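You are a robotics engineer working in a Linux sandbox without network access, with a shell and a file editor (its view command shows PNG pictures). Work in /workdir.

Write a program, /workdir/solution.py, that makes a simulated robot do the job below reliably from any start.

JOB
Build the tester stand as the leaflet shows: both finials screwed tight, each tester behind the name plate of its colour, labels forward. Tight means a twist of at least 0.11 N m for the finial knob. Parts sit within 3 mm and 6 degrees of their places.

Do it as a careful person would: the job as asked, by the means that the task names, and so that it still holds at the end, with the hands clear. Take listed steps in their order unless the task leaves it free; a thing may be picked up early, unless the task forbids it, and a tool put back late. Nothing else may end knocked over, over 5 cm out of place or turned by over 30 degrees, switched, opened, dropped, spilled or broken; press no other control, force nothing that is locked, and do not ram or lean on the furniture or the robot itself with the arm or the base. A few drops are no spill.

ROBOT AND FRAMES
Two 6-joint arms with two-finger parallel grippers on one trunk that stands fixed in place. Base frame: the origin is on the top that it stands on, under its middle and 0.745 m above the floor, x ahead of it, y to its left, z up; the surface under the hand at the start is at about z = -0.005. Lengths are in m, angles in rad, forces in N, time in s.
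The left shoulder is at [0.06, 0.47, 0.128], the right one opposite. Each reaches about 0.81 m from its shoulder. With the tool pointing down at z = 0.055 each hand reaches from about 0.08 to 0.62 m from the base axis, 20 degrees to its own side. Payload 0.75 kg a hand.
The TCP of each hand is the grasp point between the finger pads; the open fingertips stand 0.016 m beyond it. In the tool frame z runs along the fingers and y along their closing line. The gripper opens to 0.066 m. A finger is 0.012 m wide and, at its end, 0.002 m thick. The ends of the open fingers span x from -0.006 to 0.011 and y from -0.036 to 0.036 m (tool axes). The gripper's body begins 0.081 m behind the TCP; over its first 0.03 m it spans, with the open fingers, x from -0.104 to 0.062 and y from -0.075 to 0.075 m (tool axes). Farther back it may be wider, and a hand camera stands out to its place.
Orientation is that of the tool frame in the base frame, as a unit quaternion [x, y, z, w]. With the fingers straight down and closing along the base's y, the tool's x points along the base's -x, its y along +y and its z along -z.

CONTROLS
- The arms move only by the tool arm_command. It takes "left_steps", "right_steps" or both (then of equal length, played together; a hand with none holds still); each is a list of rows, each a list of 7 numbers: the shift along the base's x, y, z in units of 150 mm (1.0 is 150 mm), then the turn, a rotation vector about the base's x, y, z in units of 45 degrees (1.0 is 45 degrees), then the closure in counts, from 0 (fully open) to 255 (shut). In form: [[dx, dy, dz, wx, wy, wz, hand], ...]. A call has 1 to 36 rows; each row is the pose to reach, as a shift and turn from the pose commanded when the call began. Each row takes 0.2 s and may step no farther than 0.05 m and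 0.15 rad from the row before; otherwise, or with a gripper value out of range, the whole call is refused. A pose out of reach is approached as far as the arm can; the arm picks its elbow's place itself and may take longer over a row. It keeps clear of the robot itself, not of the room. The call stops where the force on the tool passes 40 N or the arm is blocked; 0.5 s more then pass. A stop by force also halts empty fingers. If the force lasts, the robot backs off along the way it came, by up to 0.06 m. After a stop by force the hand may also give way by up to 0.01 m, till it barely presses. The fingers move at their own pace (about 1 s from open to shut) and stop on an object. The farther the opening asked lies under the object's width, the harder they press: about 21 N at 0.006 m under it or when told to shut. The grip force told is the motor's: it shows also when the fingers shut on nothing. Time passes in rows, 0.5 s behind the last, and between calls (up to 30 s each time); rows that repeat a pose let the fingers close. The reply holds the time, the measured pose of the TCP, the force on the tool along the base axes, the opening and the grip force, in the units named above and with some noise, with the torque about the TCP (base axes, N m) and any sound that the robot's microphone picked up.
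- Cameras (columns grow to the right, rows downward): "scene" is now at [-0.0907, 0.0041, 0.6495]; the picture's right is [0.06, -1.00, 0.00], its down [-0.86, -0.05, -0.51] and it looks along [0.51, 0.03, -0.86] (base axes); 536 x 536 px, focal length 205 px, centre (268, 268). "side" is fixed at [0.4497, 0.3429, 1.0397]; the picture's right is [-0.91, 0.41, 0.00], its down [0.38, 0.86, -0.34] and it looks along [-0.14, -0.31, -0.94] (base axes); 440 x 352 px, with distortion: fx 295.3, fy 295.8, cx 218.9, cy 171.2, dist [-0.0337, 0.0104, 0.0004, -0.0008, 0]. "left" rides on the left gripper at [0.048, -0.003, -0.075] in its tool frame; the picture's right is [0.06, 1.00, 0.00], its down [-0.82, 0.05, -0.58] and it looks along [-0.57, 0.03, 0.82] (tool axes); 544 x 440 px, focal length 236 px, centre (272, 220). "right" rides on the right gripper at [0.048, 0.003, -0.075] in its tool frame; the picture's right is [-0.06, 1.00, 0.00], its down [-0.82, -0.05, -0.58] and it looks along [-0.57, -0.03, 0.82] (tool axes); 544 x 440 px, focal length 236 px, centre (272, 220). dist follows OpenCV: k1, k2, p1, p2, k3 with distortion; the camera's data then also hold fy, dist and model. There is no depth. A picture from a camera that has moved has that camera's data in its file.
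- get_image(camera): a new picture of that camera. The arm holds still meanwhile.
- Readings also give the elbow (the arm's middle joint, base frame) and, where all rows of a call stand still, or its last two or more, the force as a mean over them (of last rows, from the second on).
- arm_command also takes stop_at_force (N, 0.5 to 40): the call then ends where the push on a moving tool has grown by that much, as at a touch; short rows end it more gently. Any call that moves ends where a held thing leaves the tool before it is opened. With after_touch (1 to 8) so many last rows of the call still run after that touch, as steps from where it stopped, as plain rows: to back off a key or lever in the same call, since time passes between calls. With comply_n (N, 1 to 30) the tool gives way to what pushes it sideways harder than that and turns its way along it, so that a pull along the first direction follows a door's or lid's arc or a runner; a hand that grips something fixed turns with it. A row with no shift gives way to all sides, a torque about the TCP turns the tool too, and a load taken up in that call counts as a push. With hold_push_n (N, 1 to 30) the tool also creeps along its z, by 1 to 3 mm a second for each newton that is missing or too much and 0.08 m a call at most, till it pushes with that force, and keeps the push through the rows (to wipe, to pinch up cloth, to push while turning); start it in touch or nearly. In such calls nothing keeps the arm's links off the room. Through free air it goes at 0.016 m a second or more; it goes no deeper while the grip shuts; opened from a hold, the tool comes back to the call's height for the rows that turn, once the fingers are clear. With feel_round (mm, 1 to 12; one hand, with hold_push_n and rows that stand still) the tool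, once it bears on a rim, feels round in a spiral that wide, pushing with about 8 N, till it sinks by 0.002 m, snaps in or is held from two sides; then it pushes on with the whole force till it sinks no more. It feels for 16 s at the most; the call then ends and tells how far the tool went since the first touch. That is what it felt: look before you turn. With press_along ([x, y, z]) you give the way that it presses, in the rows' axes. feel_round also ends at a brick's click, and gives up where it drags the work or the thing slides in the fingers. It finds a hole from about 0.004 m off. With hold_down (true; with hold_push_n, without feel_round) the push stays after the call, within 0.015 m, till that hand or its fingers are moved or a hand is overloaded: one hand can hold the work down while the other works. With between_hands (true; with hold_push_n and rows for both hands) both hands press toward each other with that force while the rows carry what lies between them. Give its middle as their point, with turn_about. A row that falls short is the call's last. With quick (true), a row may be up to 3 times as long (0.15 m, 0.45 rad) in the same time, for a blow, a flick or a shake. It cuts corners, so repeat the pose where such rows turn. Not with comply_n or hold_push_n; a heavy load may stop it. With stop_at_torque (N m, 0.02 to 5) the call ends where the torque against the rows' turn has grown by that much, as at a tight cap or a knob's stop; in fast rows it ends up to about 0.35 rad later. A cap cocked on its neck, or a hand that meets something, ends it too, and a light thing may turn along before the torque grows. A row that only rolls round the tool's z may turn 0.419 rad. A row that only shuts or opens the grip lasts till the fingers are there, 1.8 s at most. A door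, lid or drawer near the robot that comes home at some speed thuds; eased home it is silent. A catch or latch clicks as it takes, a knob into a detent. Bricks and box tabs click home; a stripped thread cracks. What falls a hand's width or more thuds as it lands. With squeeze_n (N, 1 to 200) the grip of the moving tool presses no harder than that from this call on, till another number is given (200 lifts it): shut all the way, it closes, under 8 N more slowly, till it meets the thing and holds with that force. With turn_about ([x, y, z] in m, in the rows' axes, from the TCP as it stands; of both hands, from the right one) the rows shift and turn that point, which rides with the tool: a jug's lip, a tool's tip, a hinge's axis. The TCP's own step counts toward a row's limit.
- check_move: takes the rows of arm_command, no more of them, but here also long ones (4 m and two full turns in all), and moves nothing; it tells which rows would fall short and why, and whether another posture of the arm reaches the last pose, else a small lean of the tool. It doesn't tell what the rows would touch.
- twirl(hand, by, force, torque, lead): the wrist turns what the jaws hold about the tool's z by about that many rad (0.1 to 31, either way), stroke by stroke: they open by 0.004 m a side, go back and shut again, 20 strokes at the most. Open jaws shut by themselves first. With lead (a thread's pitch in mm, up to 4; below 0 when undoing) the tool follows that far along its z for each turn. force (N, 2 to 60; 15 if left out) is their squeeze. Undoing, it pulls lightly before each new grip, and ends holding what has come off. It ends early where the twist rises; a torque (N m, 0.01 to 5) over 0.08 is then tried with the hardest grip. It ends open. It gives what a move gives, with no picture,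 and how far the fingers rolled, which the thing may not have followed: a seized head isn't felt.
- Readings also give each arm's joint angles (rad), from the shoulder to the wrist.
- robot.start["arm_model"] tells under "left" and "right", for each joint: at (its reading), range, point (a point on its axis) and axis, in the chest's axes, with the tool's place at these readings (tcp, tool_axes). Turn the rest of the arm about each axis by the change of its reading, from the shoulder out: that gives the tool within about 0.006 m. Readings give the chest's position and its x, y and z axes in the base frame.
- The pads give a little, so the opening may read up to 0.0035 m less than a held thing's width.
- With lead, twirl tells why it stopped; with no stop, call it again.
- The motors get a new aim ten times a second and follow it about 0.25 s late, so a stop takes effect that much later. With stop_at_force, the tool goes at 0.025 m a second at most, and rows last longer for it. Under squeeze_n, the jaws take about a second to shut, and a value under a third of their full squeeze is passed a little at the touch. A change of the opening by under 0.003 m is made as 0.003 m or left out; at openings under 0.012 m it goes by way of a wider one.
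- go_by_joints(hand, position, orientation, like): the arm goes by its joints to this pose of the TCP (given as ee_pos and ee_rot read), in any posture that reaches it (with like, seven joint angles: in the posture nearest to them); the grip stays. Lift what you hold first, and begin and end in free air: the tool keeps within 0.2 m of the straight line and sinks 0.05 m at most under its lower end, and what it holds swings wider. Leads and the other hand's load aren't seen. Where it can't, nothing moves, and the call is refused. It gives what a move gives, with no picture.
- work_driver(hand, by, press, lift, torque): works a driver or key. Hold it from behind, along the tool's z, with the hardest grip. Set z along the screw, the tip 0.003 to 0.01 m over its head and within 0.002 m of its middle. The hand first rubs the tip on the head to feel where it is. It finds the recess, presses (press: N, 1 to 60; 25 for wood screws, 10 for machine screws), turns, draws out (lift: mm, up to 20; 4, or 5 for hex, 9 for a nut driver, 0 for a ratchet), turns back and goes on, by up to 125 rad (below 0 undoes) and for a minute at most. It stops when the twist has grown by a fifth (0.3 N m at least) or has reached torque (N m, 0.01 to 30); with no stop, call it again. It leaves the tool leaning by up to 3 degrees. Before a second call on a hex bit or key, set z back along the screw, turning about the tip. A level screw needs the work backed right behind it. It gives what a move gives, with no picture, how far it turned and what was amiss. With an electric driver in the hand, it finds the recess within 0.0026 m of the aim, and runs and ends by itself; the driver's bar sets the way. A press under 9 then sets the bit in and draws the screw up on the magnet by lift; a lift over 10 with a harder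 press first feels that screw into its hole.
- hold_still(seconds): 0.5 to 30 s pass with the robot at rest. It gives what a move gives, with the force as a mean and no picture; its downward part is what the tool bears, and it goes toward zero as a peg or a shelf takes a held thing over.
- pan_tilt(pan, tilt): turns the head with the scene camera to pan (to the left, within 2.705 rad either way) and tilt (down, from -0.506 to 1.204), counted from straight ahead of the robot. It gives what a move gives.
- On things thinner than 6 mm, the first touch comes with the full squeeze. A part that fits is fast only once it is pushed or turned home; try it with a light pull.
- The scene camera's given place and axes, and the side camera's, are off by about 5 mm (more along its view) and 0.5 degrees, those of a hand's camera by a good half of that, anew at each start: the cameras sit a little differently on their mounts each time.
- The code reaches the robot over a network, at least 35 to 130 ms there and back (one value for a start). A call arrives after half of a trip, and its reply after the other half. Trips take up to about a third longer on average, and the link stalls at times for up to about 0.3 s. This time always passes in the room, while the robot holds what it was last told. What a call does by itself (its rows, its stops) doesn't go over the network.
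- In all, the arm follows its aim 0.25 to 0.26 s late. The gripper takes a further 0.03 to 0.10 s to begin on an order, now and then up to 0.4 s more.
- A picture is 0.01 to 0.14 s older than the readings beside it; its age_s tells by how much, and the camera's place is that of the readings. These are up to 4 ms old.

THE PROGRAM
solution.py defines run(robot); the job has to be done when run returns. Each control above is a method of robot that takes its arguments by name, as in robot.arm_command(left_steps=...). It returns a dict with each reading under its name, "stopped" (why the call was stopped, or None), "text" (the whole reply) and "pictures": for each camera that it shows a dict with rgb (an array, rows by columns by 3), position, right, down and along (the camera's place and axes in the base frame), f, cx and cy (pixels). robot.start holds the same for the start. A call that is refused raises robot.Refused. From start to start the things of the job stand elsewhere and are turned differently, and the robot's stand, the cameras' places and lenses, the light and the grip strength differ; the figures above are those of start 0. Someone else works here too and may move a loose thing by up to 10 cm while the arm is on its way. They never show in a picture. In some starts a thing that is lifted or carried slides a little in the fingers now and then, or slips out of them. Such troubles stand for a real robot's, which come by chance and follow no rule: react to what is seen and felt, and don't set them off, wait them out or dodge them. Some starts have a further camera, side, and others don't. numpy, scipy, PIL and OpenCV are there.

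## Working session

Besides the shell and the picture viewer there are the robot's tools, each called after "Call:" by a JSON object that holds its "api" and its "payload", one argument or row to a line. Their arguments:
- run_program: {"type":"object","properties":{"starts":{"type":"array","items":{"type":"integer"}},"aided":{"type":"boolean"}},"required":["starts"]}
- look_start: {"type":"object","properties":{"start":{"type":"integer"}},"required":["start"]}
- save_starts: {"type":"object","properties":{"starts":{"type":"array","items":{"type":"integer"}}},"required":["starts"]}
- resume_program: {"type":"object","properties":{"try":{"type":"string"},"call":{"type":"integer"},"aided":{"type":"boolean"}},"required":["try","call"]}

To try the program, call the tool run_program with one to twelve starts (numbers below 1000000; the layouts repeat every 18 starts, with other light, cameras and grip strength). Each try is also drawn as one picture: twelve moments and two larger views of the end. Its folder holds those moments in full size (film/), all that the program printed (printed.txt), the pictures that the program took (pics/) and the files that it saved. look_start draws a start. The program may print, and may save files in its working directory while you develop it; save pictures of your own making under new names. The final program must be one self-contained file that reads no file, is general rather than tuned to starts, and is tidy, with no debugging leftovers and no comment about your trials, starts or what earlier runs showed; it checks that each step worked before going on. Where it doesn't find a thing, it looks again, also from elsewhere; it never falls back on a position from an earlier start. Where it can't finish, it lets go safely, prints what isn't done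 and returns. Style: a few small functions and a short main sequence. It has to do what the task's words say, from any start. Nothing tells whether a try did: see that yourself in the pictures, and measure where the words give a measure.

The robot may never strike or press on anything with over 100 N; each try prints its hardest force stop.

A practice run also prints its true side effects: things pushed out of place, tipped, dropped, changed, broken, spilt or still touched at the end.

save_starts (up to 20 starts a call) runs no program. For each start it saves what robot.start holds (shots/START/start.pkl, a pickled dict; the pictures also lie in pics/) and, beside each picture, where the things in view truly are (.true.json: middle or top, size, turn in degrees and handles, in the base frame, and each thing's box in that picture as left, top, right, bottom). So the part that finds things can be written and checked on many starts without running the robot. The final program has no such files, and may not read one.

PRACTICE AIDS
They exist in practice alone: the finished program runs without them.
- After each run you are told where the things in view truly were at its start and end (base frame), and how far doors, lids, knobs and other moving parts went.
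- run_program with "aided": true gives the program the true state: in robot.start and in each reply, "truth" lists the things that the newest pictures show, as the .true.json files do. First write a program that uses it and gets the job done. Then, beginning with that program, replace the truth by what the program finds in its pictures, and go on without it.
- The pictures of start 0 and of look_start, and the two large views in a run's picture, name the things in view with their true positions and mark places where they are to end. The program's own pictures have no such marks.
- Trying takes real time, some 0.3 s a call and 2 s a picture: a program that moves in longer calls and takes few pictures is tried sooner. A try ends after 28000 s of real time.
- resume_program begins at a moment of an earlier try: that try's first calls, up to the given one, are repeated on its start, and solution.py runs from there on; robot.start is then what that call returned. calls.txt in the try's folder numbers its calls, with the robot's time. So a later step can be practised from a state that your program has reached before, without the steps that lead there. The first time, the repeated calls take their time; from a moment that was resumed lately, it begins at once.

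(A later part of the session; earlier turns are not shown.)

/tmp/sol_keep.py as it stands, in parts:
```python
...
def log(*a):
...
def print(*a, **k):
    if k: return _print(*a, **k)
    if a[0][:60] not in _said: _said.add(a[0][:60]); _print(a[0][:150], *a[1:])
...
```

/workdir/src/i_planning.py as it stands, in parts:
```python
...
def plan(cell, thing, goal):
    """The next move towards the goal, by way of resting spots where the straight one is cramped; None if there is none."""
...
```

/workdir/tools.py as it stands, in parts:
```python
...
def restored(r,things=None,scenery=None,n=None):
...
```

```bash
cd /workdir; cat > t70.py <<'E'
# replan first cup move of logged runs
from t8 import *
import time
for d in sorted(glob.glob('runs/027_*')+glob.glob('runs/030_start7[01]')+glob.glob('runs/028_start6[3-9]'))[int(sys.argv[1])::2]:
    r=Run(d[5:8],d.split('start')[1]);c=restored(r);S=[s for s in r.states if 'cup' in s[1]];st=S[0]
    for t,(p,s,h,ti) in zip(c.things,st[2]): t.pose,t.sunk,t.holder,t.is_tight=p,s,(None if h is None else c.things[h]),ti
    t0=time.time();m=plan(c,c.cup,c.cup.seat)
    old=[l for l in open(d+'/log.txt') if l.startswith('[%d] move'%st[0])][-1]
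    print(d[5:],'%.0fs'%(time.time()-t0),m.arm.side,m.grip.kind,round(m.risk,2),'| old',old[11:52],flush=True)
E
(OMP_NUM_THREADS=1 timeout 560 python3 t70.py 0 > /tmp/o0 2>&1 &); OMP_NUM_THREADS=1 timeout 560 python3 t70.py 1 2>&1 | cut -c1-170; sleep 40; cut -c1-170 /tmp/o0
```

```text
027_start55 2s right ((0, 0, 42), 25, 30, 0) 0.06 | old  right ((0, 0, 42), 25, 30, 0) 0.03 0.06 
027_start57 3s right ((0, 0, 42), 40, 30, 0) 0.07 | old right ((0, 0, 42), 40, 30, 0) 0.03 0.07 [
027_start59 31s right ((0, 0, 32), -100, 30, 0) 0.36 | old right ((0, 0, 32), -100, 30, 0) 0.05 0.36
027_start61 33s right ((0, 0, 32), 80, 30, 0) 0.34 | old right ((0, 0, 32), 80, 30, 0) 0.04 0.34 [
028_start64 2s right ((0, 0, 42), 25, 30, 0) 0.06 | old right ((0, 0, 42), 25, 30, 0) 0.03 0.06 [
028_start66 34s right ((0, 0, 32), 80, 30, 0) 0.44 | old  right ((0, 0, 32), 80, 30, 0) 0.06 0.44 
028_start68 31s right ((0, 0, 32), -115, 30, 0) 0.39 | old right ((0, 0, 32), -115, 30, 0) 0.09 0.39
030_start70 34s right ((0, 0, 32), -100, 30, 0) 0.41 | old right ((0, 0, 32), -100, 30, 0) 0.05 0.41
027_start54 1s right ((0, 0, 42), 70, 30, 0) 0.3 | old right ((0, 0, 42), 70, 30, 0) 0.07 0.3 [2
027_start56 2s right ((0, 0, 42), 25, 30, 0) 0.06 | old right ((0, 0, 42), 25, 30, 0) 0.03 0.06 [
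027_start58 32s right ((0, 0, 32), -100, 30, 0) 0.34 | old right ((0, 0, 32), -100, 30, 0) 0.04 0.34
027_start60 30s right ((0, 0, 15), 90, 30, 0) 0.6 | old right ((0, 0, 32), 100, 30, 0) 0.07 0.6 [
028_start63 34s right ((0, 0, 32), 80, 30, 0) 0.38 | old right ((0, 0, 32), 80, 30, 0) 0.06 0.38 [
028_start65 34s right ((0, 0, 32), 80, 30, 0) 0.35 | old right ((0, 0, 32), 80, 30, 0) 0.05 0.35 [
028_start67 1s right ((0, 0, 42), 55, 30, 0) 0.12 | old right ((0, 0, 42), 55, 30, 0) 0.07 0.12 [
028_start69 31s right ((0, 0, 45), 90, 30, 0) 0.59 | old right ((0, 0, 32), 90, 30, 0) 0.09 0.61 [
030_start71 34s right ((0, 0, 15), 115, 30, 0) 0.91 | old  right ((0, 0, 32), 135, 30, 0) 0.56 1.06
```

```bash
cd /workdir && ./build.sh && OMP_NUM_THREADS=1 python3 smoke.py 18 1 | uniq -c | tail -3; cat src/a_geometry.py src/d_kinematics.py
```

```text
      1 The stand is built.
      1 [823] END cpu 103 wall 103 sim 1449 pics 188
      1 
"""Builds the counter tester stand of the leaflet with two arms.

Lengths are in mm and poses are 4 x 4 matrices in the base frame. Things are located by fitting
their outlines to the pictures; the arms are calibrated in the same way against the plinth.
"""
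from collections import namedtuple
from contextlib import suppress
from itertools import product

import cv2
import numpy as np
from numpy.linalg import inv, norm
from scipy.optimize import least_squares
from scipy.spatial import ConvexHull
from scipy.spatial.distance import cdist
from scipy.spatial.transform import Rotation

RNG = np.random.default_rng(0)
DEG = np.pi / 180


class Trouble(Exception):
    """A step did not work out."""


# ---------------------------------------------------------------- poses

def twist(v):
    """The pose with the shift v[:3] and the rotation vector v[3:]."""
    pose = np.eye(4)
    pose[:3, :3] = cv2.Rodrigues(np.array(v[3:], float))[0]
    pose[:3, 3] = v[:3]
    return pose


def untwist(pose):
    return np.r_[pose[:3, 3], Rotation.from_matrix(pose[:3, :3]).as_rotvec()]


def shift(x=0., y=0., z=0.):
    return twist([x, y, z, 0, 0, 0])


def turn(x=0., y=0., z=0.):
    """A turn about one axis, in degrees."""
    return twist([0, 0, 0, x * DEG, y * DEG, z * DEG])


def apply(pose, points):
    return np.asarray(points) @ pose[:3, :3].T + pose[:3, 3]


def difference(to, start):
    """Shift and rotation vector from one pose to another, in base axes."""
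    return np.r_[to[:3, 3] - start[:3, 3], untwist(to @ inv(start))[3:]]


def moved(pose, by):
    """The pose after a shift and a turn about its own origin, in base axes."""
    result = twist(by) @ pose
    result[:3, 3] = pose[:3, 3] + by[:3]
    return result


def heading(pose):
    return np.arctan2(pose[1, 0], pose[0, 0]) / DEG


def level(pose, height):
    """The pose stood upright at this height."""
    return shift(*pose[:2, 3], height) @ turn(z=heading(pose))


def is_upright(pose):
    return pose[2, 2] > 0.95


def unit(v):
    return v / (norm(v, axis=-1, keepdims=True) + 1e-12)


def spread(mm, degrees):
    """How far a pose may be off along and about its three axes."""
    return np.r_[np.broadcast_to(mm, 3), np.broadcast_to(degrees, 3) * DEG] + 1e-5


# ---------------------------------------------------------------- shapes

def box(x, y, z):
    """Corners of a box; each side is given as a range or as a size about zero."""
    return np.array(list(product(*[s if np.ndim(s) else (-s / 2, s / 2) for s in (x, y, z)])), float)


def circle(x, y, z, radius, count=24):
    a = np.arange(count) * 2 * np.pi / count
    return np.c_[x + radius * np.cos(a), y + radius * np.sin(a), np.full(count, z)]


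def rectangle(x, y, z, length, width):
    return np.array([(-1, -1, 0), (1, -1, 0), (1, 1, 0), (-1, 1, 0)]) * [length / 2, width / 2, 0] + [x, y, z]


def lathe(*profile):
    return np.vstack([circle(0, 0, z, radius) for radius, z in profile])


def dark_patch(loop, normal=(0, 0, 1)):
    """Edges of a dark patch on a face; the loop runs anticlockwise as seen from outside."""
    return [(a, b, normal, normal) for a, b in zip(loop, np.roll(loop, -1, axis=0))]


class Shape:
    """Convex pieces, marks on them and inner points (`core`) at which the thing's colour shows.

    An edge is two ends and the normals of its two faces.
    """

    def __init__(self, pieces, core=None, marks=(), sunk=0.):
        edges, self.planes, self.core, self.sunk = [], [], core, sunk
        for points in pieces:
            hull = ConvexHull(points)
            self.planes.append(np.unique(hull.equations.round(4), axis=0))
            normals = hull.equations[:, :3]
            for (face, corner), other in np.ndenumerate(hull.neighbors):
                if face < other and normals[face] @ normals[other] < 0.9999:
                    a, b = points[np.delete(hull.simplices[face], corner)]
                    edges.append((a, b, normals[face], normals[other]))
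        self.edges = np.array(edges + list(marks), float)
        self.is_mark = np.arange(len(self.edges)) >= len(edges)
        self.is_sharp = (self.edges[:, 2] * self.edges[:, 3]).sum(1) < 0.3
        points = np.vstack([*pieces] + [np.linspace(a, b, 2 + int(norm(b - a) / 4)) for a, b, *_ in edges])
        self.points = points[np.unique(points // 5, axis=0, return_index=True)[1]]
        self.middle = (points.min(0) + points.max(0)) / 2
        self.radius = norm(points - self.middle, axis=1).max()

    def distance(self, points):
        """Distance of points from the shape (less than the true one off a corner), negative inside."""
        return np.min([(points @ p[:, :3].T + p[:, 3]).max(1) for p in self.planes], axis=0)

    def hides(self, eye, points, swell):
        """Which points the shape, swollen by so much, hides from the eye."""
        hidden = np.zeros(len(points), bool)
        rays = points - eye
        along = np.clip(rays @ (self.middle - eye) / (rays * rays).sum(1), 0, 1)
        near = norm(eye + rays * along[:, None] - self.middle, axis=1) < self.radius + swell
        for planes in self.planes if near.any() else ():
            rate = rays[near] @ planes[:, :3].T + 1e-9
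            meet = (swell - planes[:, :3] @ eye - planes[:, 3]) / rate
            enter, leave = np.where(rate < 0, meet, 0).max(1), np.where(rate > 0, meet, 1).min(1)
            hidden[near] |= enter < leave
        return hidden



def clearance(solids, others, enough):
    """The least gap between two lists of (shape, pose), or `enough` if it is wider."""
    for (a, at), (b, bt) in product(solids, others):
        if norm(at[:3, :3] @ a.middle + at[:3, 3] - bt[:3, :3] @ b.middle - bt[:3, 3]) < a.radius + b.radius + enough:
            pose = inv(bt) @ at
            if b.distance(apply(pose, [a.middle]))[0] < a.radius + enough:
                enough = min(enough, b.distance(apply(pose, a.points)).min(), a.distance(apply(inv(pose), b.points)).min())
    return enough

# ---------------------------------------------------------------- kinematics

UPPER_ARM, FOREARM, HAND_LENGTH = (59.6, 0., 300.), 300., 199.7
JOINT_RANGE = np.array([[-3.05, -1.81, 0.04, -3.05, 0.2, -3.05], [3.05, 1.22, 3.1, 3.05, 2.19, 3.05]])
# Usual sizes of an arm's errors: joint zeros, sag, base place, link lengths, camera mount.
ERROR_SIZES = np.r_[0.03, 0.015, 0.02, [0.05] * 3, [2e-5] * 4, [3.] * 3, [1.] * 2, spread(3, 0.3)]


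def pointing(azimuth, tilt, roll=0.):
    """A tool that points down, tilted towards an azimuth. Unrolled, its camera looks that way."""
    return turn(z=azimuth) @ turn(y=180 - tilt) @ turn(z=roll)


class Linkage:
    """An arm's geometry: as its motors read it, and with its calibrated errors."""

    def __init__(self, shoulder):
        self.shoulder = np.array(shoulder, float)
        self.errors = np.zeros(len(ERROR_SIZES))

    def chain(self, q, longer=(0, 0)):
        """Frames of the shoulder, elbow, forearm, wrist and tool."""
        shoulder = shift(*self.shoulder) @ turn(z=q[0] / DEG) @ turn(y=q[1] / DEG)
        elbow = shoulder @ twist([*np.add(UPPER_ARM, [0, 0, longer[0]]), 0, q[2] - np.pi / 2, 0])
        forearm = elbow @ twist([FOREARM + longer[1], 0, 0, q[3], 0, 0])
        wrist = forearm @ turn(y=q[4] / DEG + 90)
        return shoulder, elbow, forearm, wrist, wrist @ twist([0, 0, HAND_LENGTH, 0, 0, q[5]])

    def read_pose(self, q):
        return self.chain(q)[-1]

    def read_joints(self, pose):
        """The joint angles that read as this pose, elbow up; out of reach, the arm is stretched."""
        x, y, z = apply(pose, [0, 0, -HAND_LENGTH]) - self.shoulder
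        upper, span = norm(UPPER_ARM), norm([x, y, z])
        crank = np.arctan2(UPPER_ARM[0], UPPER_ARM[2])
        at_shoulder = np.arccos(np.clip((upper ** 2 + span ** 2 - FOREARM ** 2) / (2 * upper * span), -1, 1))
        bend = np.arccos(np.clip((span ** 2 - upper ** 2 - FOREARM ** 2) / (2 * upper * FOREARM), -1, 1))
        q = [np.arctan2(y, x), np.arctan2(np.hypot(x, y), z) - at_shoulder - crank, bend + crank]
        r = turn(y=90 - (q[1] + q[2]) / DEG) @ turn(z=-q[0] / DEG) @ pose
        return np.r_[q, np.arctan2(r[1, 2], -r[2, 2]), np.arccos(np.clip(r[0, 2], -1, 1)), np.arctan2(r[0, 1], -r[0, 0])]

    def true_pose(self, q):
        zeros, sag, base, longer, _ = np.split(self.errors, [6, 10, 13, 15])
        *joints, tool = self.chain(q)
        arms = [(joint[:2, axis], tool[:2, 3] - joint[:2, 3]) for joint, axis in zip(joints, (1, 1, 0, 1))]
        levers = [axis[1] * out[0] - axis[0] * out[1] for axis, out in arms]
        return shift(*base) @ self.chain(q + zeros + np.r_[0, sag * levers, 0], longer)[-1]

    def joints_for(self, pose, rounds=3):
        """The joint readings at which the tool truly has this pose."""
        wish = pose
        for _ in range(rounds):
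            q = self.read_joints(wish) - self.errors[:6]
            wish = moved(wish, difference(pose, self.true_pose(q)))
        return self.read_joints(wish) - self.errors[:6]

    def allows(self, q, margin=0.):
        """Whether the joints are in range, with the elbow well short of straight."""
        return q[2] > 0.5 + 2 * margin and (q > JOINT_RANGE[0] + margin).all() and (q < JOINT_RANGE[1] - margin).all()
```

```bash
cd /workdir && ls && wc -l solution.py && cat build.sh
```

```text
__pycache__
build.sh
cal1.pkl
dev.py
ed.py
kin.py
lay.py
lg.sh
lib0.py
meas.py
meas2.py
meas3.py
meas4.py
meas5.py
meas6.py
mont.py
montage.py
o1.txt
o2.txt
pics
resume.py
runs
shots
smoke.py
solution.py
src
src_v1
src_v22
start0
t1.py
t10.py
t11.py
t12.py
t13.py
t14.py
t15.py
t16.py
t17.py
t18.py
t19.py
t2.py
t20.py
t21.py
t22.py
t23.py
t24.py
t25.py
t26.py
t27.py
t28.py
t29.py
t3.py
t30.py
t31.py
t32.py
t33.py
t34.py
t35.py
t36.py
t37.py
t38.py
t39.py
t4.py
t40.py
t41.py
t42.py
t43.py
t44.py
t45.py
t46.py
t47.py
t48.py
t49.py
t5.py
t50.py
t51.py
t52.py
t53.py
t54.py
t55.py
t56.py
t57.py
t58.py
t59.py
t6.py
t60.py
t61.py
t62.py
t63.py
t64.py
t65.py
t66.py
t67.py
t68.py
t69.py
t7.py
t70.py
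t8.py
t9.py
tools.py
twirl.txt
v
x_ctl.py
x_drop.py
x_hdr.py
x_noise.py
x_noise2.py
x_screw.py
1827 solution.py
#!/bin/bash
# build.sh        -> practice build (with logging);  build.sh final -> clean build (drops lines ending in "# LOG")
cd /workdir
if [ "$1" = final ]; then cat src/*.py | grep -v '# LOG$' > solution.py; else cat src/*.py $1 dev.py > solution.py; fi
python3 -m py_compile solution.py
```

Call:
{"api": "run_program", "payload": {
  "starts": [78,79,80,81,82,83,84,85]
}}

```text
start 78: the program ran to its end; ended at 2108 s after 1004 calls; force stops 0; side effects: none; picture: runs/031_start78/film.png
truly, at the start (base frame, m): display plinth middle [0.317, -0.023, 0.006], turned -168.0 degrees; riser middle [0.389, 0.25, 0.022], turned -97.0 degrees; display post middle [0.438, -0.219, 0.093], turned -95.0 degrees; display post middle [0.425, -0.368, 0.093], turned -95.0 degrees; header card middle [0.46, 0.242, 0.03], turned -97.0 degrees; name plate middle [0.305, 0.188, 0.008], turned -97.0 degrees; tester middle [0.289, -0.322, 0.048], turned -60.0 degrees; name plate middle [0.245, 0.228, 0.008], turned -97.0 degrees; tester middle [0.363, -0.213, 0.048], turned -70.0 degrees; name plate middle [0.323, 0.331, 0.008], turned -97.0 degrees; tester middle [0.35, -0.362, 0.048], turned -85.0 degrees; name plate middle [0.254, 0.307, 0.008], turned -97.0 degrees; tester middle [0.357, -0.287, 0.048], turned -125.0 degrees; name plate middle [0.314, 0.26, 0.008], turned -97.0 degrees; tester middle [0.295, -0.242, 0.048], turned -110.0 degrees; blotter cup middle [0.528, -0.281, 0.005], turned -97.0 degrees
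truly, at the end (base frame, m): display plinth middle [0.255, -0.005, 0.006], turned 143.0 degrees; riser middle [0.24, -0.024, 0.033], turned 143.0 degrees; display post middle [0.302, -0.128, 0.095], turned 143.0 degrees; display post middle [0.123, 0.007, 0.095], turned 142.0 degrees; header card middle [0.213, -0.061, 0.147], turned 143.0 degrees; name plate middle [0.358, 0.007, 0.026], turned 143.0 degrees; tester middle [0.338, -0.02, 0.05], turned 143.0 degrees; name plate middle [0.298, 0.052, 0.026], turned 143.0 degrees; tester middle [0.276, 0.025, 0.05], turned 142.0 degrees; name plate middle [0.238, 0.098, 0.026], turned 143.0 degrees; tester middle [0.218, 0.07, 0.05], turned 141.0 degrees; name plate middle [0.303, -0.048, 0.055], turned 143.0 degrees; tester middle [0.286, -0.068, 0.079], turned 143.0 degrees; name plate middle [0.201, 0.029, 0.055], turned 143.0 degrees; tester middle [0.184, 0.007, 0.079], turned 142.0 degrees; blotter cup middle [0.236, -0.031, 0.082], turned -116.0 degrees
The stand is built.

start 79: the program ran to its end; ended at 2535 s after 1194 calls; force stops 0; side effects: none; picture: runs/031_start79/film.png
truly, at the start (base frame, m): display plinth middle [0.373, -0.039, 0.007], turned -81.0 degrees; riser middle [0.369, 0.295, 0.023], turned -73.0 degrees; display post middle [0.49, -0.236, 0.094], turned -84.0 degrees; display post middle [0.504, -0.386, 0.094], turned -84.0 degrees; header card middle [0.44, 0.282, 0.031], turned -77.0 degrees; name plate middle [0.313, 0.179, 0.009], turned -77.0 degrees; tester middle [0.362, -0.364, 0.049], turned -49.0 degrees; name plate middle [0.242, 0.196, 0.009], turned -77.0 degrees; tester middle [0.415, -0.244, 0.049], turned -59.0 degrees; name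 plate middle [0.281, 0.32, 0.009], turned -77.0 degrees; tester middle [0.431, -0.406, 0.049], turned 155.0 degrees; name plate middle [0.224, 0.274, 0.009], turned -77.0 degrees; tester middle [0.411, -0.323, 0.049], turned -79.0 degrees; name plate middle [0.297, 0.25, 0.009], turned -77.0 degrees; tester middle [0.354, -0.285, 0.049], turned -99.0 degrees; blotter cup middle [0.345, -0.507, 0.006], turned 6.0 degrees
truly, at the end (base frame, m): display plinth middle [0.226, -0.027, 0.007], turned -80.0 degrees; riser middle [0.251, -0.022, 0.034], turned -80.0 degrees; display post middle [0.276, 0.095, 0.096], turned -80.0 degrees; display post middle [0.314, -0.126, 0.096], turned -81.0 degrees; header card middle [0.295, -0.015, 0.148], turned -80.0 degrees; name plate middle [0.142, 0.034, 0.027], turned -80.0 degrees; tester middle [0.177, 0.041, 0.051], turned -80.0 degrees; name plate middle [0.155, -0.039, 0.027], turned -80.0 degrees; tester middle [0.19, -0.033, 0.051], turned -80.0 degrees; name plate middle [0.168, -0.113, 0.027], turned -81.0 degrees; tester middle [0.203, -0.107, 0.051], turned -80.0 degrees; name plate middle [0.221, 0.037, 0.056], turned -80.0 degrees; tester middle [0.248, 0.043, 0.08], turned -79.0 degrees; name plate middle [0.243, -0.089, 0.056], turned -80.0 degrees; tester middle [0.27, -0.084, 0.08], turned -80.0 degrees; blotter cup middle [0.26, -0.021, 0.083], turned 161.0 degrees
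Trouble: the right arm did not get there (stopped in row 7 (right hand): the held thing left the tool; the commanded pose is now the measured one).
Trouble: the right arm did not get there (stopped in row 6 (right hand): the held thing left the tool; the commanded pose is now the measured one).
The stand is built.

start 80: the program ran to its end; ended at 2062 s after 1029 calls; force stops 0; side effects: none; picture: runs/031_start80/film.png
truly, at the start (base frame, m): display plinth middle [0.34, 0.008, 0.009], turned -87.0 degrees; riser middle [0.386, 0.298, 0.025], turned -93.0 degrees; display post middle [0.459, -0.186, 0.095], turned -87.0 degrees; display post middle [0.467, -0.336, 0.095], turned -87.0 degrees; header card middle [0.458, 0.294, 0.033], turned -93.0 degrees; name plate middle [0.308, 0.23, 0.011], turned -93.0 degrees; tester middle [0.325, -0.308, 0.051], turned -52.0 degrees; name plate middle [0.244, 0.266, 0.011], turned -93.0 degrees; tester middle [0.384, -0.19, 0.051], turned -62.0 degrees; name plate middle [0.316, 0.374, 0.011], turned -93.0 degrees; tester middle [0.383, -0.353, 0.051], turned -37.0 degrees; name plate middle [0.249, 0.346, 0.011], turned -93.0 degrees; tester middle [0.388, -0.265, 0.051], turned -117.0 degrees; name plate middle [0.312, 0.302, 0.011], turned -93.0 degrees; tester middle [0.321, -0.228, 0.051], turned -102.0 degrees; blotter cup middle [0.571, -0.23, 0.007], turned -88.0 degrees
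truly, at the end (base frame, m): display plinth middle [0.221, -0.008, 0.009], turned -87.0 degrees; riser middle [0.247, -0.006, 0.036], turned -87.0 degrees; display post middle [0.297, -0.116, 0.097], turned 92.0 degrees; display post middle [0.286, 0.108, 0.097], turned 92.0 degrees; header card middle [0.291, -0.004, 0.15], turned -87.0 degrees; name plate middle [0.146, 0.063, 0.029], turned -87.0 degrees; tester middle [0.18, 0.066, 0.053], turned -88.0 degrees; name plate middle [0.15, -0.011, 0.029], turned -88.0 degrees; tester middle [0.185, -0.009, 0.053], turned -88.0 degrees; name plate middle [0.153, -0.087, 0.029], turned -88.0 degrees; tester middle [0.189, -0.084, 0.053], turned -87.0 degrees; name plate middle [0.224, 0.057, 0.058], turned -87.0 degrees; tester middle [0.252, 0.059, 0.082], turned -87.0 degrees; name plate middle [0.231, -0.07, 0.058], turned -87.0 degrees; tester middle [0.258, -0.069, 0.082], turned -88.0 degrees; blotter cup middle [0.255, -0.005, 0.085], turned -137.0 degrees
The stand is built.

start 81: the program ran to its end; ended at 2678 s after 1469 calls; force stops 0; side effects: none; picture: runs/031_start81/film.png
truly, at the start (base frame, m): display plinth middle [0.279, -0.041, 0.014], turned -79.0 degrees; riser middle [0.321, 0.256, 0.03], turned -88.0 degrees; display post middle [0.461, -0.232, 0.101], turned -87.0 degrees; display post middle [0.469, -0.382, 0.101], turned -87.0 degrees; header card middle [0.393, 0.258, 0.038], turned -88.0 degrees; name plate middle [0.248, 0.181, 0.016], turned -88.0 degrees; tester middle [0.344, -0.374, 0.056], turned -85.0 degrees; name plate middle [0.182, 0.212, 0.016], turned -88.0 degrees; tester middle [0.372, -0.241, 0.056], turned 66.0 degrees; name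 plate middle [0.244, 0.325, 0.016], turned -88.0 degrees; tester middle [0.394, -0.386, 0.056], turned -77.0 degrees; name plate middle [0.18, 0.292, 0.016], turned -88.0 degrees; tester middle [0.39, -0.311, 0.056], turned -117.0 degrees; name plate middle [0.246, 0.253, 0.016], turned -88.0 degrees; tester middle [0.323, -0.275, 0.056], turned -102.0 degrees; blotter cup middle [0.435, -0.488, 0.013], turned 8.0 degrees
truly, at the end (base frame, m): display plinth middle [0.212, -0.013, 0.014], turned -85.0 degrees; riser middle [0.237, -0.01, 0.041], turned -85.0 degrees; display post middle [0.292, -0.118, 0.103], turned -86.0 degrees; display post middle [0.272, 0.105, 0.103], turned 95.0 degrees; header card middle [0.281, -0.006, 0.155], turned -85.0 degrees; name plate middle [0.133, 0.055, 0.034], turned -85.0 degrees; tester middle [0.169, 0.058, 0.058], turned -85.0 degrees; name plate middle [0.14, -0.02, 0.034], turned -85.0 degrees; tester middle [0.176, -0.016, 0.058], turned -86.0 degrees; name plate middle [0.146, -0.094, 0.034], turned -85.0 degrees; tester middle [0.181, -0.091, 0.058], turned -84.0 degrees; name plate middle [0.211, 0.051, 0.063], turned -85.0 degrees; tester middle [0.239, 0.054, 0.087], turned -84.0 degrees; name plate middle [0.223, -0.075, 0.063], turned -85.0 degrees; tester middle [0.251, -0.073, 0.087], turned -85.0 degrees; blotter cup middle [0.244, -0.009, 0.09], turned -155.0 degrees
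Trouble: the purple plate does not go in.
The stand is built.

start 82: the program ran to its end; ended at 2292 s after 1212 calls; force stops 0; side effects: none; picture: runs/031_start82/film.png
truly, at the start (base frame, m): display plinth middle [0.292, -0.027, 0.014], turned -166.0 degrees; riser middle [0.348, 0.278, 0.03], turned -78.0 degrees; display post middle [0.443, -0.224, 0.1], turned -85.0 degrees; display post middle [0.455, -0.373, 0.1], turned -85.0 degrees; header card middle [0.418, 0.294, 0.038], turned -78.0 degrees; name plate middle [0.29, 0.192, 0.016], turned -78.0 degrees; tester middle [0.313, -0.35, 0.056], turned -50.0 degrees; name plate middle [0.219, 0.209, 0.016], turned -78.0 degrees; tester middle [0.368, -0.23, 0.056], turned -60.0 degrees; name plate middle [0.259, 0.332, 0.016], turned -78.0 degrees; tester middle [0.38, -0.379, 0.056], turned -75.0 degrees; name plate middle [0.202, 0.287, 0.016], turned -78.0 degrees; tester middle [0.374, -0.305, 0.056], turned -115.0 degrees; name plate middle [0.274, 0.262, 0.016], turned -78.0 degrees; tester middle [0.306, -0.27, 0.056], turned -100.0 degrees; blotter cup middle [0.449, -0.299, 0.059], turned -85.0 degrees
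truly, at the end (base frame, m): display plinth middle [0.215, -0.015, 0.014], turned -78.0 degrees; riser middle [0.24, -0.009, 0.041], turned -78.0 degrees; display post middle [0.259, 0.109, 0.102], turned -78.0 degrees; display post middle [0.307, -0.109, 0.102], turned -79.0 degrees; header card middle [0.283, 0.0, 0.155], turned -78.0 degrees; name plate middle [0.128, 0.042, 0.034], turned -77.0 degrees; tester middle [0.162, 0.051, 0.058], turned -78.0 degrees; name plate middle [0.144, -0.03, 0.034], turned -77.0 degrees; tester middle [0.178, -0.022, 0.058], turned -78.0 degrees; name plate middle [0.161, -0.103, 0.034], turned -78.0 degrees; tester middle [0.194, -0.096, 0.058], turned -78.0 degrees; name plate middle [0.207, 0.049, 0.063], turned -78.0 degrees; tester middle [0.234, 0.056, 0.087], turned -78.0 degrees; name plate middle [0.234, -0.075, 0.063], turned -77.0 degrees; tester middle [0.261, -0.069, 0.087], turned -79.0 degrees; blotter cup middle [0.248, -0.007, 0.09], turned 167.0 degrees
The stand is built.

start 83: the program ran to its end; ended at 2349 s after 1154 calls; force stops 0; side effects: none; picture: runs/031_start83/film.png
truly, at the start (base frame, m): display plinth middle [0.31, 0.028, 0.008], turned -90.0 degrees; riser middle [0.356, 0.368, 0.024], turned -97.0 degrees; display post middle [0.437, -0.167, 0.095], turned -83.0 degrees; display post middle [0.456, -0.316, 0.095], turned -83.0 degrees; header card middle [0.439, 0.334, 0.032], turned -81.0 degrees; name plate middle [0.305, 0.24, 0.01], turned -81.0 degrees; tester middle [0.323, -0.314, 0.05], turned -47.0 degrees; name plate middle [0.236, 0.262, 0.01], turned -81.0 degrees; tester middle [0.362, -0.177, 0.05], turned -58.0 degrees; name plate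 middle [0.283, 0.383, 0.01], turned -81.0 degrees; tester middle [0.382, -0.326, 0.05], turned -73.0 degrees; name plate middle [0.224, 0.341, 0.01], turned -81.0 degrees; tester middle [0.372, -0.251, 0.05], turned -113.0 degrees; name plate middle [0.294, 0.312, 0.01], turned -81.0 degrees; tester middle [0.302, -0.22, 0.05], turned -98.0 degrees; blotter cup middle [0.29, -0.449, 0.007], turned -169.0 degrees
truly, at the end (base frame, m): display plinth middle [0.194, 0.025, 0.008], turned -97.0 degrees; riser middle [0.218, 0.021, 0.035], turned -97.0 degrees; display post middle [0.277, 0.127, 0.097], turned -98.0 degrees; display post middle [0.249, -0.095, 0.097], turned -98.0 degrees; header card middle [0.263, 0.017, 0.149], turned -97.0 degrees; name plate middle [0.131, 0.107, 0.028], turned -97.0 degrees; tester middle [0.166, 0.104, 0.052], turned -99.0 degrees; name plate middle [0.122, 0.033, 0.028], turned -97.0 degrees; tester middle [0.157, 0.03, 0.052], turned -98.0 degrees; name plate middle [0.113, -0.041, 0.028], turned -97.0 degrees; tester middle [0.148, -0.045, 0.052], turned -97.0 degrees; name plate middle [0.206, 0.086, 0.057], turned -97.0 degrees; tester middle [0.233, 0.084, 0.081], turned -94.0 degrees; name plate middle [0.191, -0.04, 0.057], turned -97.0 degrees; tester middle [0.218, -0.043, 0.081], turned -97.0 degrees; blotter cup middle [0.226, 0.021, 0.084], turned -145.0 degrees
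Trouble: the finial of the left post is not where it should be.
Trouble: the purple tester has shifted in the fingers.
The stand is built.

start 84: the program ran to its end; ended at 2821 s after 1409 calls; force stops 0; side effects: none; picture: runs/031_start84/film.png
truly, at the start (base frame, m): display plinth middle [0.284, -0.019, 0.015], turned 20.0 degrees; riser middle [0.321, 0.294, 0.031], turned -78.0 degrees; display post middle [0.436, -0.226, 0.102], turned -86.0 degrees; display post middle [0.447, -0.376, 0.102], turned -86.0 degrees; header card middle [0.392, 0.309, 0.039], turned -78.0 degrees; name plate middle [0.264, 0.208, 0.017], turned -78.0 degrees; tester middle [0.305, -0.352, 0.057], turned -51.0 degrees; name plate middle [0.193, 0.225, 0.017], turned -78.0 degrees; tester middle [0.378, -0.214, 0.057], turned 156.0 degrees; name plate middle [0.233, 0.348, 0.017], turned -78.0 degrees; tester middle [0.372, -0.382, 0.057], turned -76.0 degrees; name plate middle [0.176, 0.303, 0.017], turned -78.0 degrees; tester middle [0.367, -0.307, 0.057], turned -116.0 degrees; name plate middle [0.248, 0.278, 0.017], turned -78.0 degrees; tester middle [0.299, -0.272, 0.057], turned -101.0 degrees; blotter cup middle [0.325, -0.487, 0.014], turned -176.0 degrees
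truly, at the end (base frame, m): display plinth middle [0.228, -0.02, 0.015], turned 63.0 degrees; riser middle [0.206, -0.008, 0.042], turned 63.0 degrees; display post middle [0.115, -0.087, 0.104], turned 62.0 degrees; display post middle [0.217, 0.112, 0.104], turned 62.0 degrees; header card middle [0.166, 0.012, 0.156], turned 63.0 degrees; name plate middle [0.265, 0.198, 0.017], turned -78.0 degrees; tester middle [0.228, -0.103, 0.059], turned 60.0 degrees; name plate middle [0.293, -0.052, 0.035], turned 63.0 degrees; tester middle [0.261, -0.036, 0.059], turned 62.0 degrees; name plate middle [0.327, 0.015, 0.035], turned 63.0 degrees; tester middle [0.296, 0.031, 0.059], turned 61.0 degrees; tester middle [0.169, -0.062, 0.088], turned 62.0 degrees; tester middle [0.23, 0.053, 0.088], turned 63.0 degrees; blotter cup middle [0.2, -0.004, 0.091], turned 104.0 degrees; finial knob middle [0.115, -0.087, 0.205], turned 158.0 degrees; finial knob middle [0.217, 0.112, 0.205], turned 18.0 degrees
Trouble: the amber plate does not go in.
Trouble: the green tester is not where it should be.
Trouble: the amber plate is not where it should be.
DEV SKIPS amber plate
The stand is built.

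start 85: the program ran to its end; ended at 1971 s after 1009 calls; force stops 0; side effects: none; picture: runs/031_start85/film.png
truly, at the start (base frame, m): display plinth middle [0.277, -0.029, 0.014], turned -90.0 degrees; riser middle [0.326, 0.345, 0.03], turned -73.0 degrees; display post middle [0.415, -0.232, 0.101], turned -91.0 degrees; display post middle [0.412, -0.382, 0.101], turned -91.0 degrees; header card middle [0.39, 0.321, 0.038], turned -73.0 degrees; name plate middle [0.27, 0.21, 0.016], turned -73.0 degrees; tester middle [0.273, -0.344, 0.056], turned -56.0 degrees; name plate middle [0.199, 0.222, 0.016], turned -73.0 degrees; tester middle [0.34, -0.231, 0.056], turned -66.0 degrees; name plate middle [0.229, 0.348, 0.016], turned -73.0 degrees; tester middle [0.337, -0.381, 0.056], turned -81.0 degrees; name plate middle [0.176, 0.299, 0.016], turned -73.0 degrees; tester middle [0.358, -0.313, 0.056], turned 169.0 degrees; name plate middle [0.249, 0.279, 0.016], turned -73.0 degrees; tester middle [0.256, -0.264, 0.056], turned 92.0 degrees; blotter cup middle [0.504, -0.424, 0.013], turned 89.0 degrees
truly, at the end (base frame, m): display plinth middle [0.216, -0.001, 0.014], turned -89.0 degrees; riser middle [0.241, 0.0, 0.041], turned -89.0 degrees; display post middle [0.284, 0.112, 0.103], turned -90.0 degrees; display post middle [0.288, -0.111, 0.103], turned -90.0 degrees; header card middle [0.286, 0.0, 0.155], turned -89.0 degrees; name plate middle [0.143, 0.072, 0.034], turned -89.0 degrees; tester middle [0.177, 0.074, 0.058], turned -91.0 degrees; name plate middle [0.144, -0.003, 0.034], turned -89.0 degrees; tester middle [0.179, -0.001, 0.058], turned -91.0 degrees; name plate middle [0.146, -0.077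, 0.034], turned -89.0 degrees; tester middle [0.181, -0.076, 0.058], turned -89.0 degrees; name plate middle [0.221, 0.065, 0.063], turned -89.0 degrees; tester middle [0.248, 0.064, 0.087], turned -88.0 degrees; name plate middle [0.223, -0.065, 0.063], turned -89.0 degrees; tester middle [0.25, -0.064, 0.087], turned -89.0 degrees; blotter cup middle [0.25, 0.001, 0.09], turned 110.0 degrees
The stand is built.
```

```bash
cd /workdir && grep -n -i "amber plate\|Trouble\|SKIPS" runs/031_start84/log.txt | cut -c1-170 | head -90
```

```text
207:[52]     amber plate colour 0.00 q 0.00 score 0.00 0 [230.74 345.65   1.79] 1.0
209:[52]     amber plate colour 0.00 q 0.00 score 0.00 0 [246.43 275.38   1.79] 1.0
211:[52]     amber plate colour 0.66 q 0.64 score 0.64 6 [262.46 205.72   2.71] 1.0
213:[52]     amber plate colour 0.00 q 0.00 score 0.00 0 [174.28 300.26   1.79] 1.0
215:[52]     amber plate colour 0.00 q 0.00 score 0.00 0 [191.71 222.18   1.79] 1.0
217:[52]     amber plate colour 0.00 q 0.39 score 0.00 6 [ 236.25 -117.25   18.3 ] 1.0
219:[52]     amber plate colour 0.66 q 0.64 score 0.64 6 [262.48 205.67   2.99] 1.0
866:[683] plan amber plate 17 17 0.37
869:[687]     amber plate colour 0.91 q 0.71 score 0.71 1 [262.6  201.79   3.  ] 1.0
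871:[697] gripped amber plate 38.8 [ 0.13 -2.85  1.48 -0.65 -0.61  0.96]
874:[704] sight amber plate aside 3.2 above 30.5 [-2.63  1.69 29.71  3.86  3.71  0.87]
875:[704] TROUBLE the amber plate sits too far askew in the fingers ['assemble', 'bring', 'carry_out', 'transfer', 'insert']
876:[709] sight amber plate aside 2.4 above 40.9 [ 0.94  2.24 40.58 -0.72  5.54  0.79]
880:[719] sight amber plate aside 0.5 above 9.6 [0.42 0.14 9.53 0.19 0.1  0.41]
881:[721] sight amber plate aside 0.7 above 39.7 [ 0.36 -0.57 39.66 -0.27  0.68  0.11]
885:[732] sight amber plate aside 0.9 above 9.8 [-0.59 -0.69  9.61  0.53 -0.17 -0.02]
886:[734] sight amber plate aside 2.7 above 39.2 [ 0.43 -2.62 39.06  0.31  0.11  0.1 ]
890:[746] sight amber plate aside 2.2 above 10.3 [ 1.75 -1.35  9.99 -0.88  0.17  0.47]
891:[748] sight amber plate aside 3.0 above 39.3 [ 1.82 -2.42 38.84 -1.37  0.32  0.68]
895:[759] sight amber plate aside 2.0 above 9.7 [-2.06 -0.06  9.62 -0.3   0.17  0.53]
896:[761] sight amber plate aside 2.1 above 40.0 [-2.02 -0.78 39.86 -0.57  0.91  0.63]
900:[771] sight amber plate aside 1.9 above 9.9 [ 1.76  0.54  9.75 -0.39 -0.62  0.14]
901:[773] sight amber plate aside 3.2 above 39.2 [ 2.91 -1.32 38.83 -1.01 -0.1  -0.12]
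904:[784] sight amber plate aside 2.3 above 10.0 [ 1.39 -1.79  9.82 -0.22 -0.69  0.25]
905:[786] sight amber plate aside 6.2 above 41.7 [ 4.8  -3.92 41.35 -0.76 -0.64  0.15]
909:[796] sight amber plate aside 0.8 above 9.7 [ 0.42 -0.69  9.6  -0.18  0.18  0.64]
910:[798] sight amber plate aside 2.8 above 39.8 [ 1.04 -2.64 39.71 -0.41  0.13  0.58]
914:[808] sight amber plate aside 1.5 above 10.4 [ 1.03 -1.14 10.07 -0.88 -0.08  0.03]
915:[809] TROUBLE the amber plate does not go in ['assemble', 'bring', 'carry_out', 'transfer', 'insert']
960:[856] STOCK lost ['amber plate']
962:[856]     amber plate colour 0.00 q 0.28 score 0.00 4 [230.43 345.6    1.43] 1.0
964:[856]     amber plate colour 0.00 q 0.50 score 0.00 5 [248.26 269.59   0.9 ] 1.0
966:[856]     amber plate colour 0.84 q 0.58 score 0.58 6 [263.29 200.93   2.92] 1.0
968:[856]     amber plate colour 0.00 q 0.34 score 0.00 5 [177.6  299.25   1.35] 1.0
970:[856]     amber plate colour 0.00 q 0.35 score 0.00 5 [192.64 219.21   0.51] 1.0
972:[856]     amber plate colour 0.00 q 0.35 score 0.00 5 [ 260.08 -123.95   19.93] 1.0
974:[856]     amber plate colour 0.62 q 0.62 score 0.62 5 [ 347.32 -467.15   -2.09] 1.0
976:[856]     amber plate colour 0.69 q 0.52 score 0.52 4 [ 345.41 -500.38   -2.83] 1.0
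978:[856]     amber plate colour 0.37 q 0.44 score 0.44 6 [ 407.86 -428.35   -2.61] 1.0
980:[856]     amber plate colour 0.88 q 0.40 score 0.40 6 [335.67 -41.33  -2.44] 1.0
982:[856]     amber plate colour 0.65 q 0.49 score 0.35 6 [ 345.93 -457.81   -0.8 ] 0.0
984:[856]     amber plate colour 0.78 q 0.37 score 0.47 6 [ 447.64 -449.39   -2.24] 0.01
986:[856]     amber plate colour 0.95 q 0.11 score -0.04 5 [424.52 280.15  -1.77] -0.01
988:[856]     amber plate colour 0.88 q 0.36 score 0.39 5 [402.65 330.12  12.97] 0.01
990:[856]     amber plate colour 0.63 q 0.65 score 0.65 5 [ 346.56 -466.66   -1.59] 1.0
992:[856] plan amber plate 0 17 inf
1009:[880] TROUBLE the green tester is not where it should be ['bring', 'make_room', 'carry_out', 'transfer', 'check_resting']
1032:[924]     amber plate colour 0.86 q 0.18 score 0.18 2 [ 354.12 -468.33   -0.97] 1.0
1033:[924] INSPECTED amber plate False
1050:[924] STOCK lost ['amber plate', 'green tester']
1073:[924]     amber plate colour 0.00 q 0.48 score 0.00 3 [230.66 343.86   1.8 ] 1.0
1075:[924]     amber plate colour 0.00 q 0.47 score 0.00 3 [247.04 273.97   1.76] 1.0
1077:[924]     amber plate colour 0.64 q 0.63 score 0.63 4 [262.88 204.39   2.06] 1.0
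1079:[924]     amber plate colour 0.00 q 0.42 score 0.00 3 [177.4  301.01   1.48] 1.0
1081:[924]     amber plate colour 0.00 q 0.36 score 0.00 4 [193.85 217.76   1.84] 1.0
1083:[924]     amber plate colour 0.00 q 0.29 score 0.00 6 [ 259.46 -123.84   19.49] 1.0
1085:[924]     amber plate colour 0.89 q 0.42 score 0.42 6 [336.03 -39.36  -2.98] 1.0
1087:[924]     amber plate colour 0.00 q 0.46 score 0.00 3 [ 210.13 -275.02   -0.08] 1.0
1089:[924]     amber plate colour 0.00 q 0.47 score 0.00 6 [343.65   7.03  -3.11] 1.0
1091:[924]     amber plate colour 0.00 q 0.40 score 0.00 6 [333.87  -9.8   -3.93] 1.0
1093:[924]     amber plate colour 0.75 q 0.37 score 0.42 3 [ 345.84 -456.68   -2.55] -0.01
1095:[924]     amber plate colour 0.87 q 0.34 score 0.42 3 [ 373.11 -454.9    -1.43] 0.0
1097:[924]     amber plate colour 0.97 q 0.36 score 0.36 4 [405.11 318.89  13.02] 0.02
1099:[924]     amber plate colour 0.97 q 0.10 score -0.05 4 [423.19 287.8   -1.02] -0.0
1101:[924]     amber plate colour 0.75 q 0.64 score 0.64 4 [262.94 203.89   2.32] 1.0
1107:[929] plan amber plate 16 17 0.59
1110:[931]     amber plate colour 0.68 q 0.24 score 0.24 1 [258.82 201.34   2.88] 1.0
1111:[931] TROUBLE the amber plate is not where it should be ['assemble', 'bring', 'carry_out', 'grasp', 'check_resting']
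1153:[975] STOCK lost ['amber plate']
1155:[975]     amber plate colour 0.00 q 0.42 score 0.00 5 [231.26 344.53   1.61] 1.0
1157:[975]     amber plate colour 0.00 q 0.38 score 0.00 6 [247.22 274.85   1.87] 1.0
1159:[975]     amber plate colour 0.91 q 0.53 score 0.53 6 [263.2  201.47   2.69] 1.0
1161:[975]     amber plate colour 0.00 q 0.34 score 0.00 5 [177.76 301.72   1.25] 1.0
1163:[975]     amber plate colour 0.00 q 0.31 score 0.00 5 [196.15 221.95   1.15] 1.0
1165:[975]     amber plate colour 0.00 q 0.32 score 0.00 5 [ 261.93 -126.06   19.4 ] 1.0
1167:[975]     amber plate colour 0.53 q 0.39 score 0.39 6 [340.6  -15.51  -3.95] 1.0
1169:[975]     amber plate colour 0.73 q 0.51 score 0.51 2 [ 173.68 -483.04   -3.01] 1.0
1171:[975]     amber plate colour 0.84 q 0.42 score 0.42 6 [336.   -36.09  -2.73] 1.0
1173:[975]     amber plate colour 0.63 q 0.29 score 0.29 6 [309.05 -77.27  -2.99] 1.0
1175:[975]     amber plate colour 0.70 q 0.35 score 0.30 6 [364.74 140.1   -0.33] 0.0
1177:[975]     amber plate colour 0.87 q 0.33 score 0.43 5 [397.2  352.99  13.32] 0.02
1179:[975]     amber plate colour 0.78 q 0.41 score 0.49 4 [ 372.97 -454.95   -1.72] 0.0
1181:[975]     amber plate colour 0.76 q 0.24 score 0.34 6 [ 482.63 -262.62   -2.75] 0.03
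1183:[975]     amber plate colour 0.89 q 0.53 score 0.53 6 [263.26 199.97   3.48] 1.0
1185:[975] plan amber plate 16 17 1.46
1188:[977]     amber plate colour 0.91 q 0.60 score 0.60 1 [264.6  199.61   3.54] 1.0
1190:[984] gripped amber plate 40.8 [-0.76  0.44  2.84 -0.03  0.13 -0.45]
1191:[987] sight amber plate aside 4.8 above 41.8 [ 4.24  2.24 41.63  0.18 -1.83  0.05]
1195:[996] sight amber plate aside 0.7 above 7.9 [ 0.29 -0.69  7.87 -0.03  0.28 -0.06]
1196:[998] sight amber plate aside 3.1 above 40.4 [ 1.66 -2.57 40.17 -0.42 -0.53 -0.29]
```

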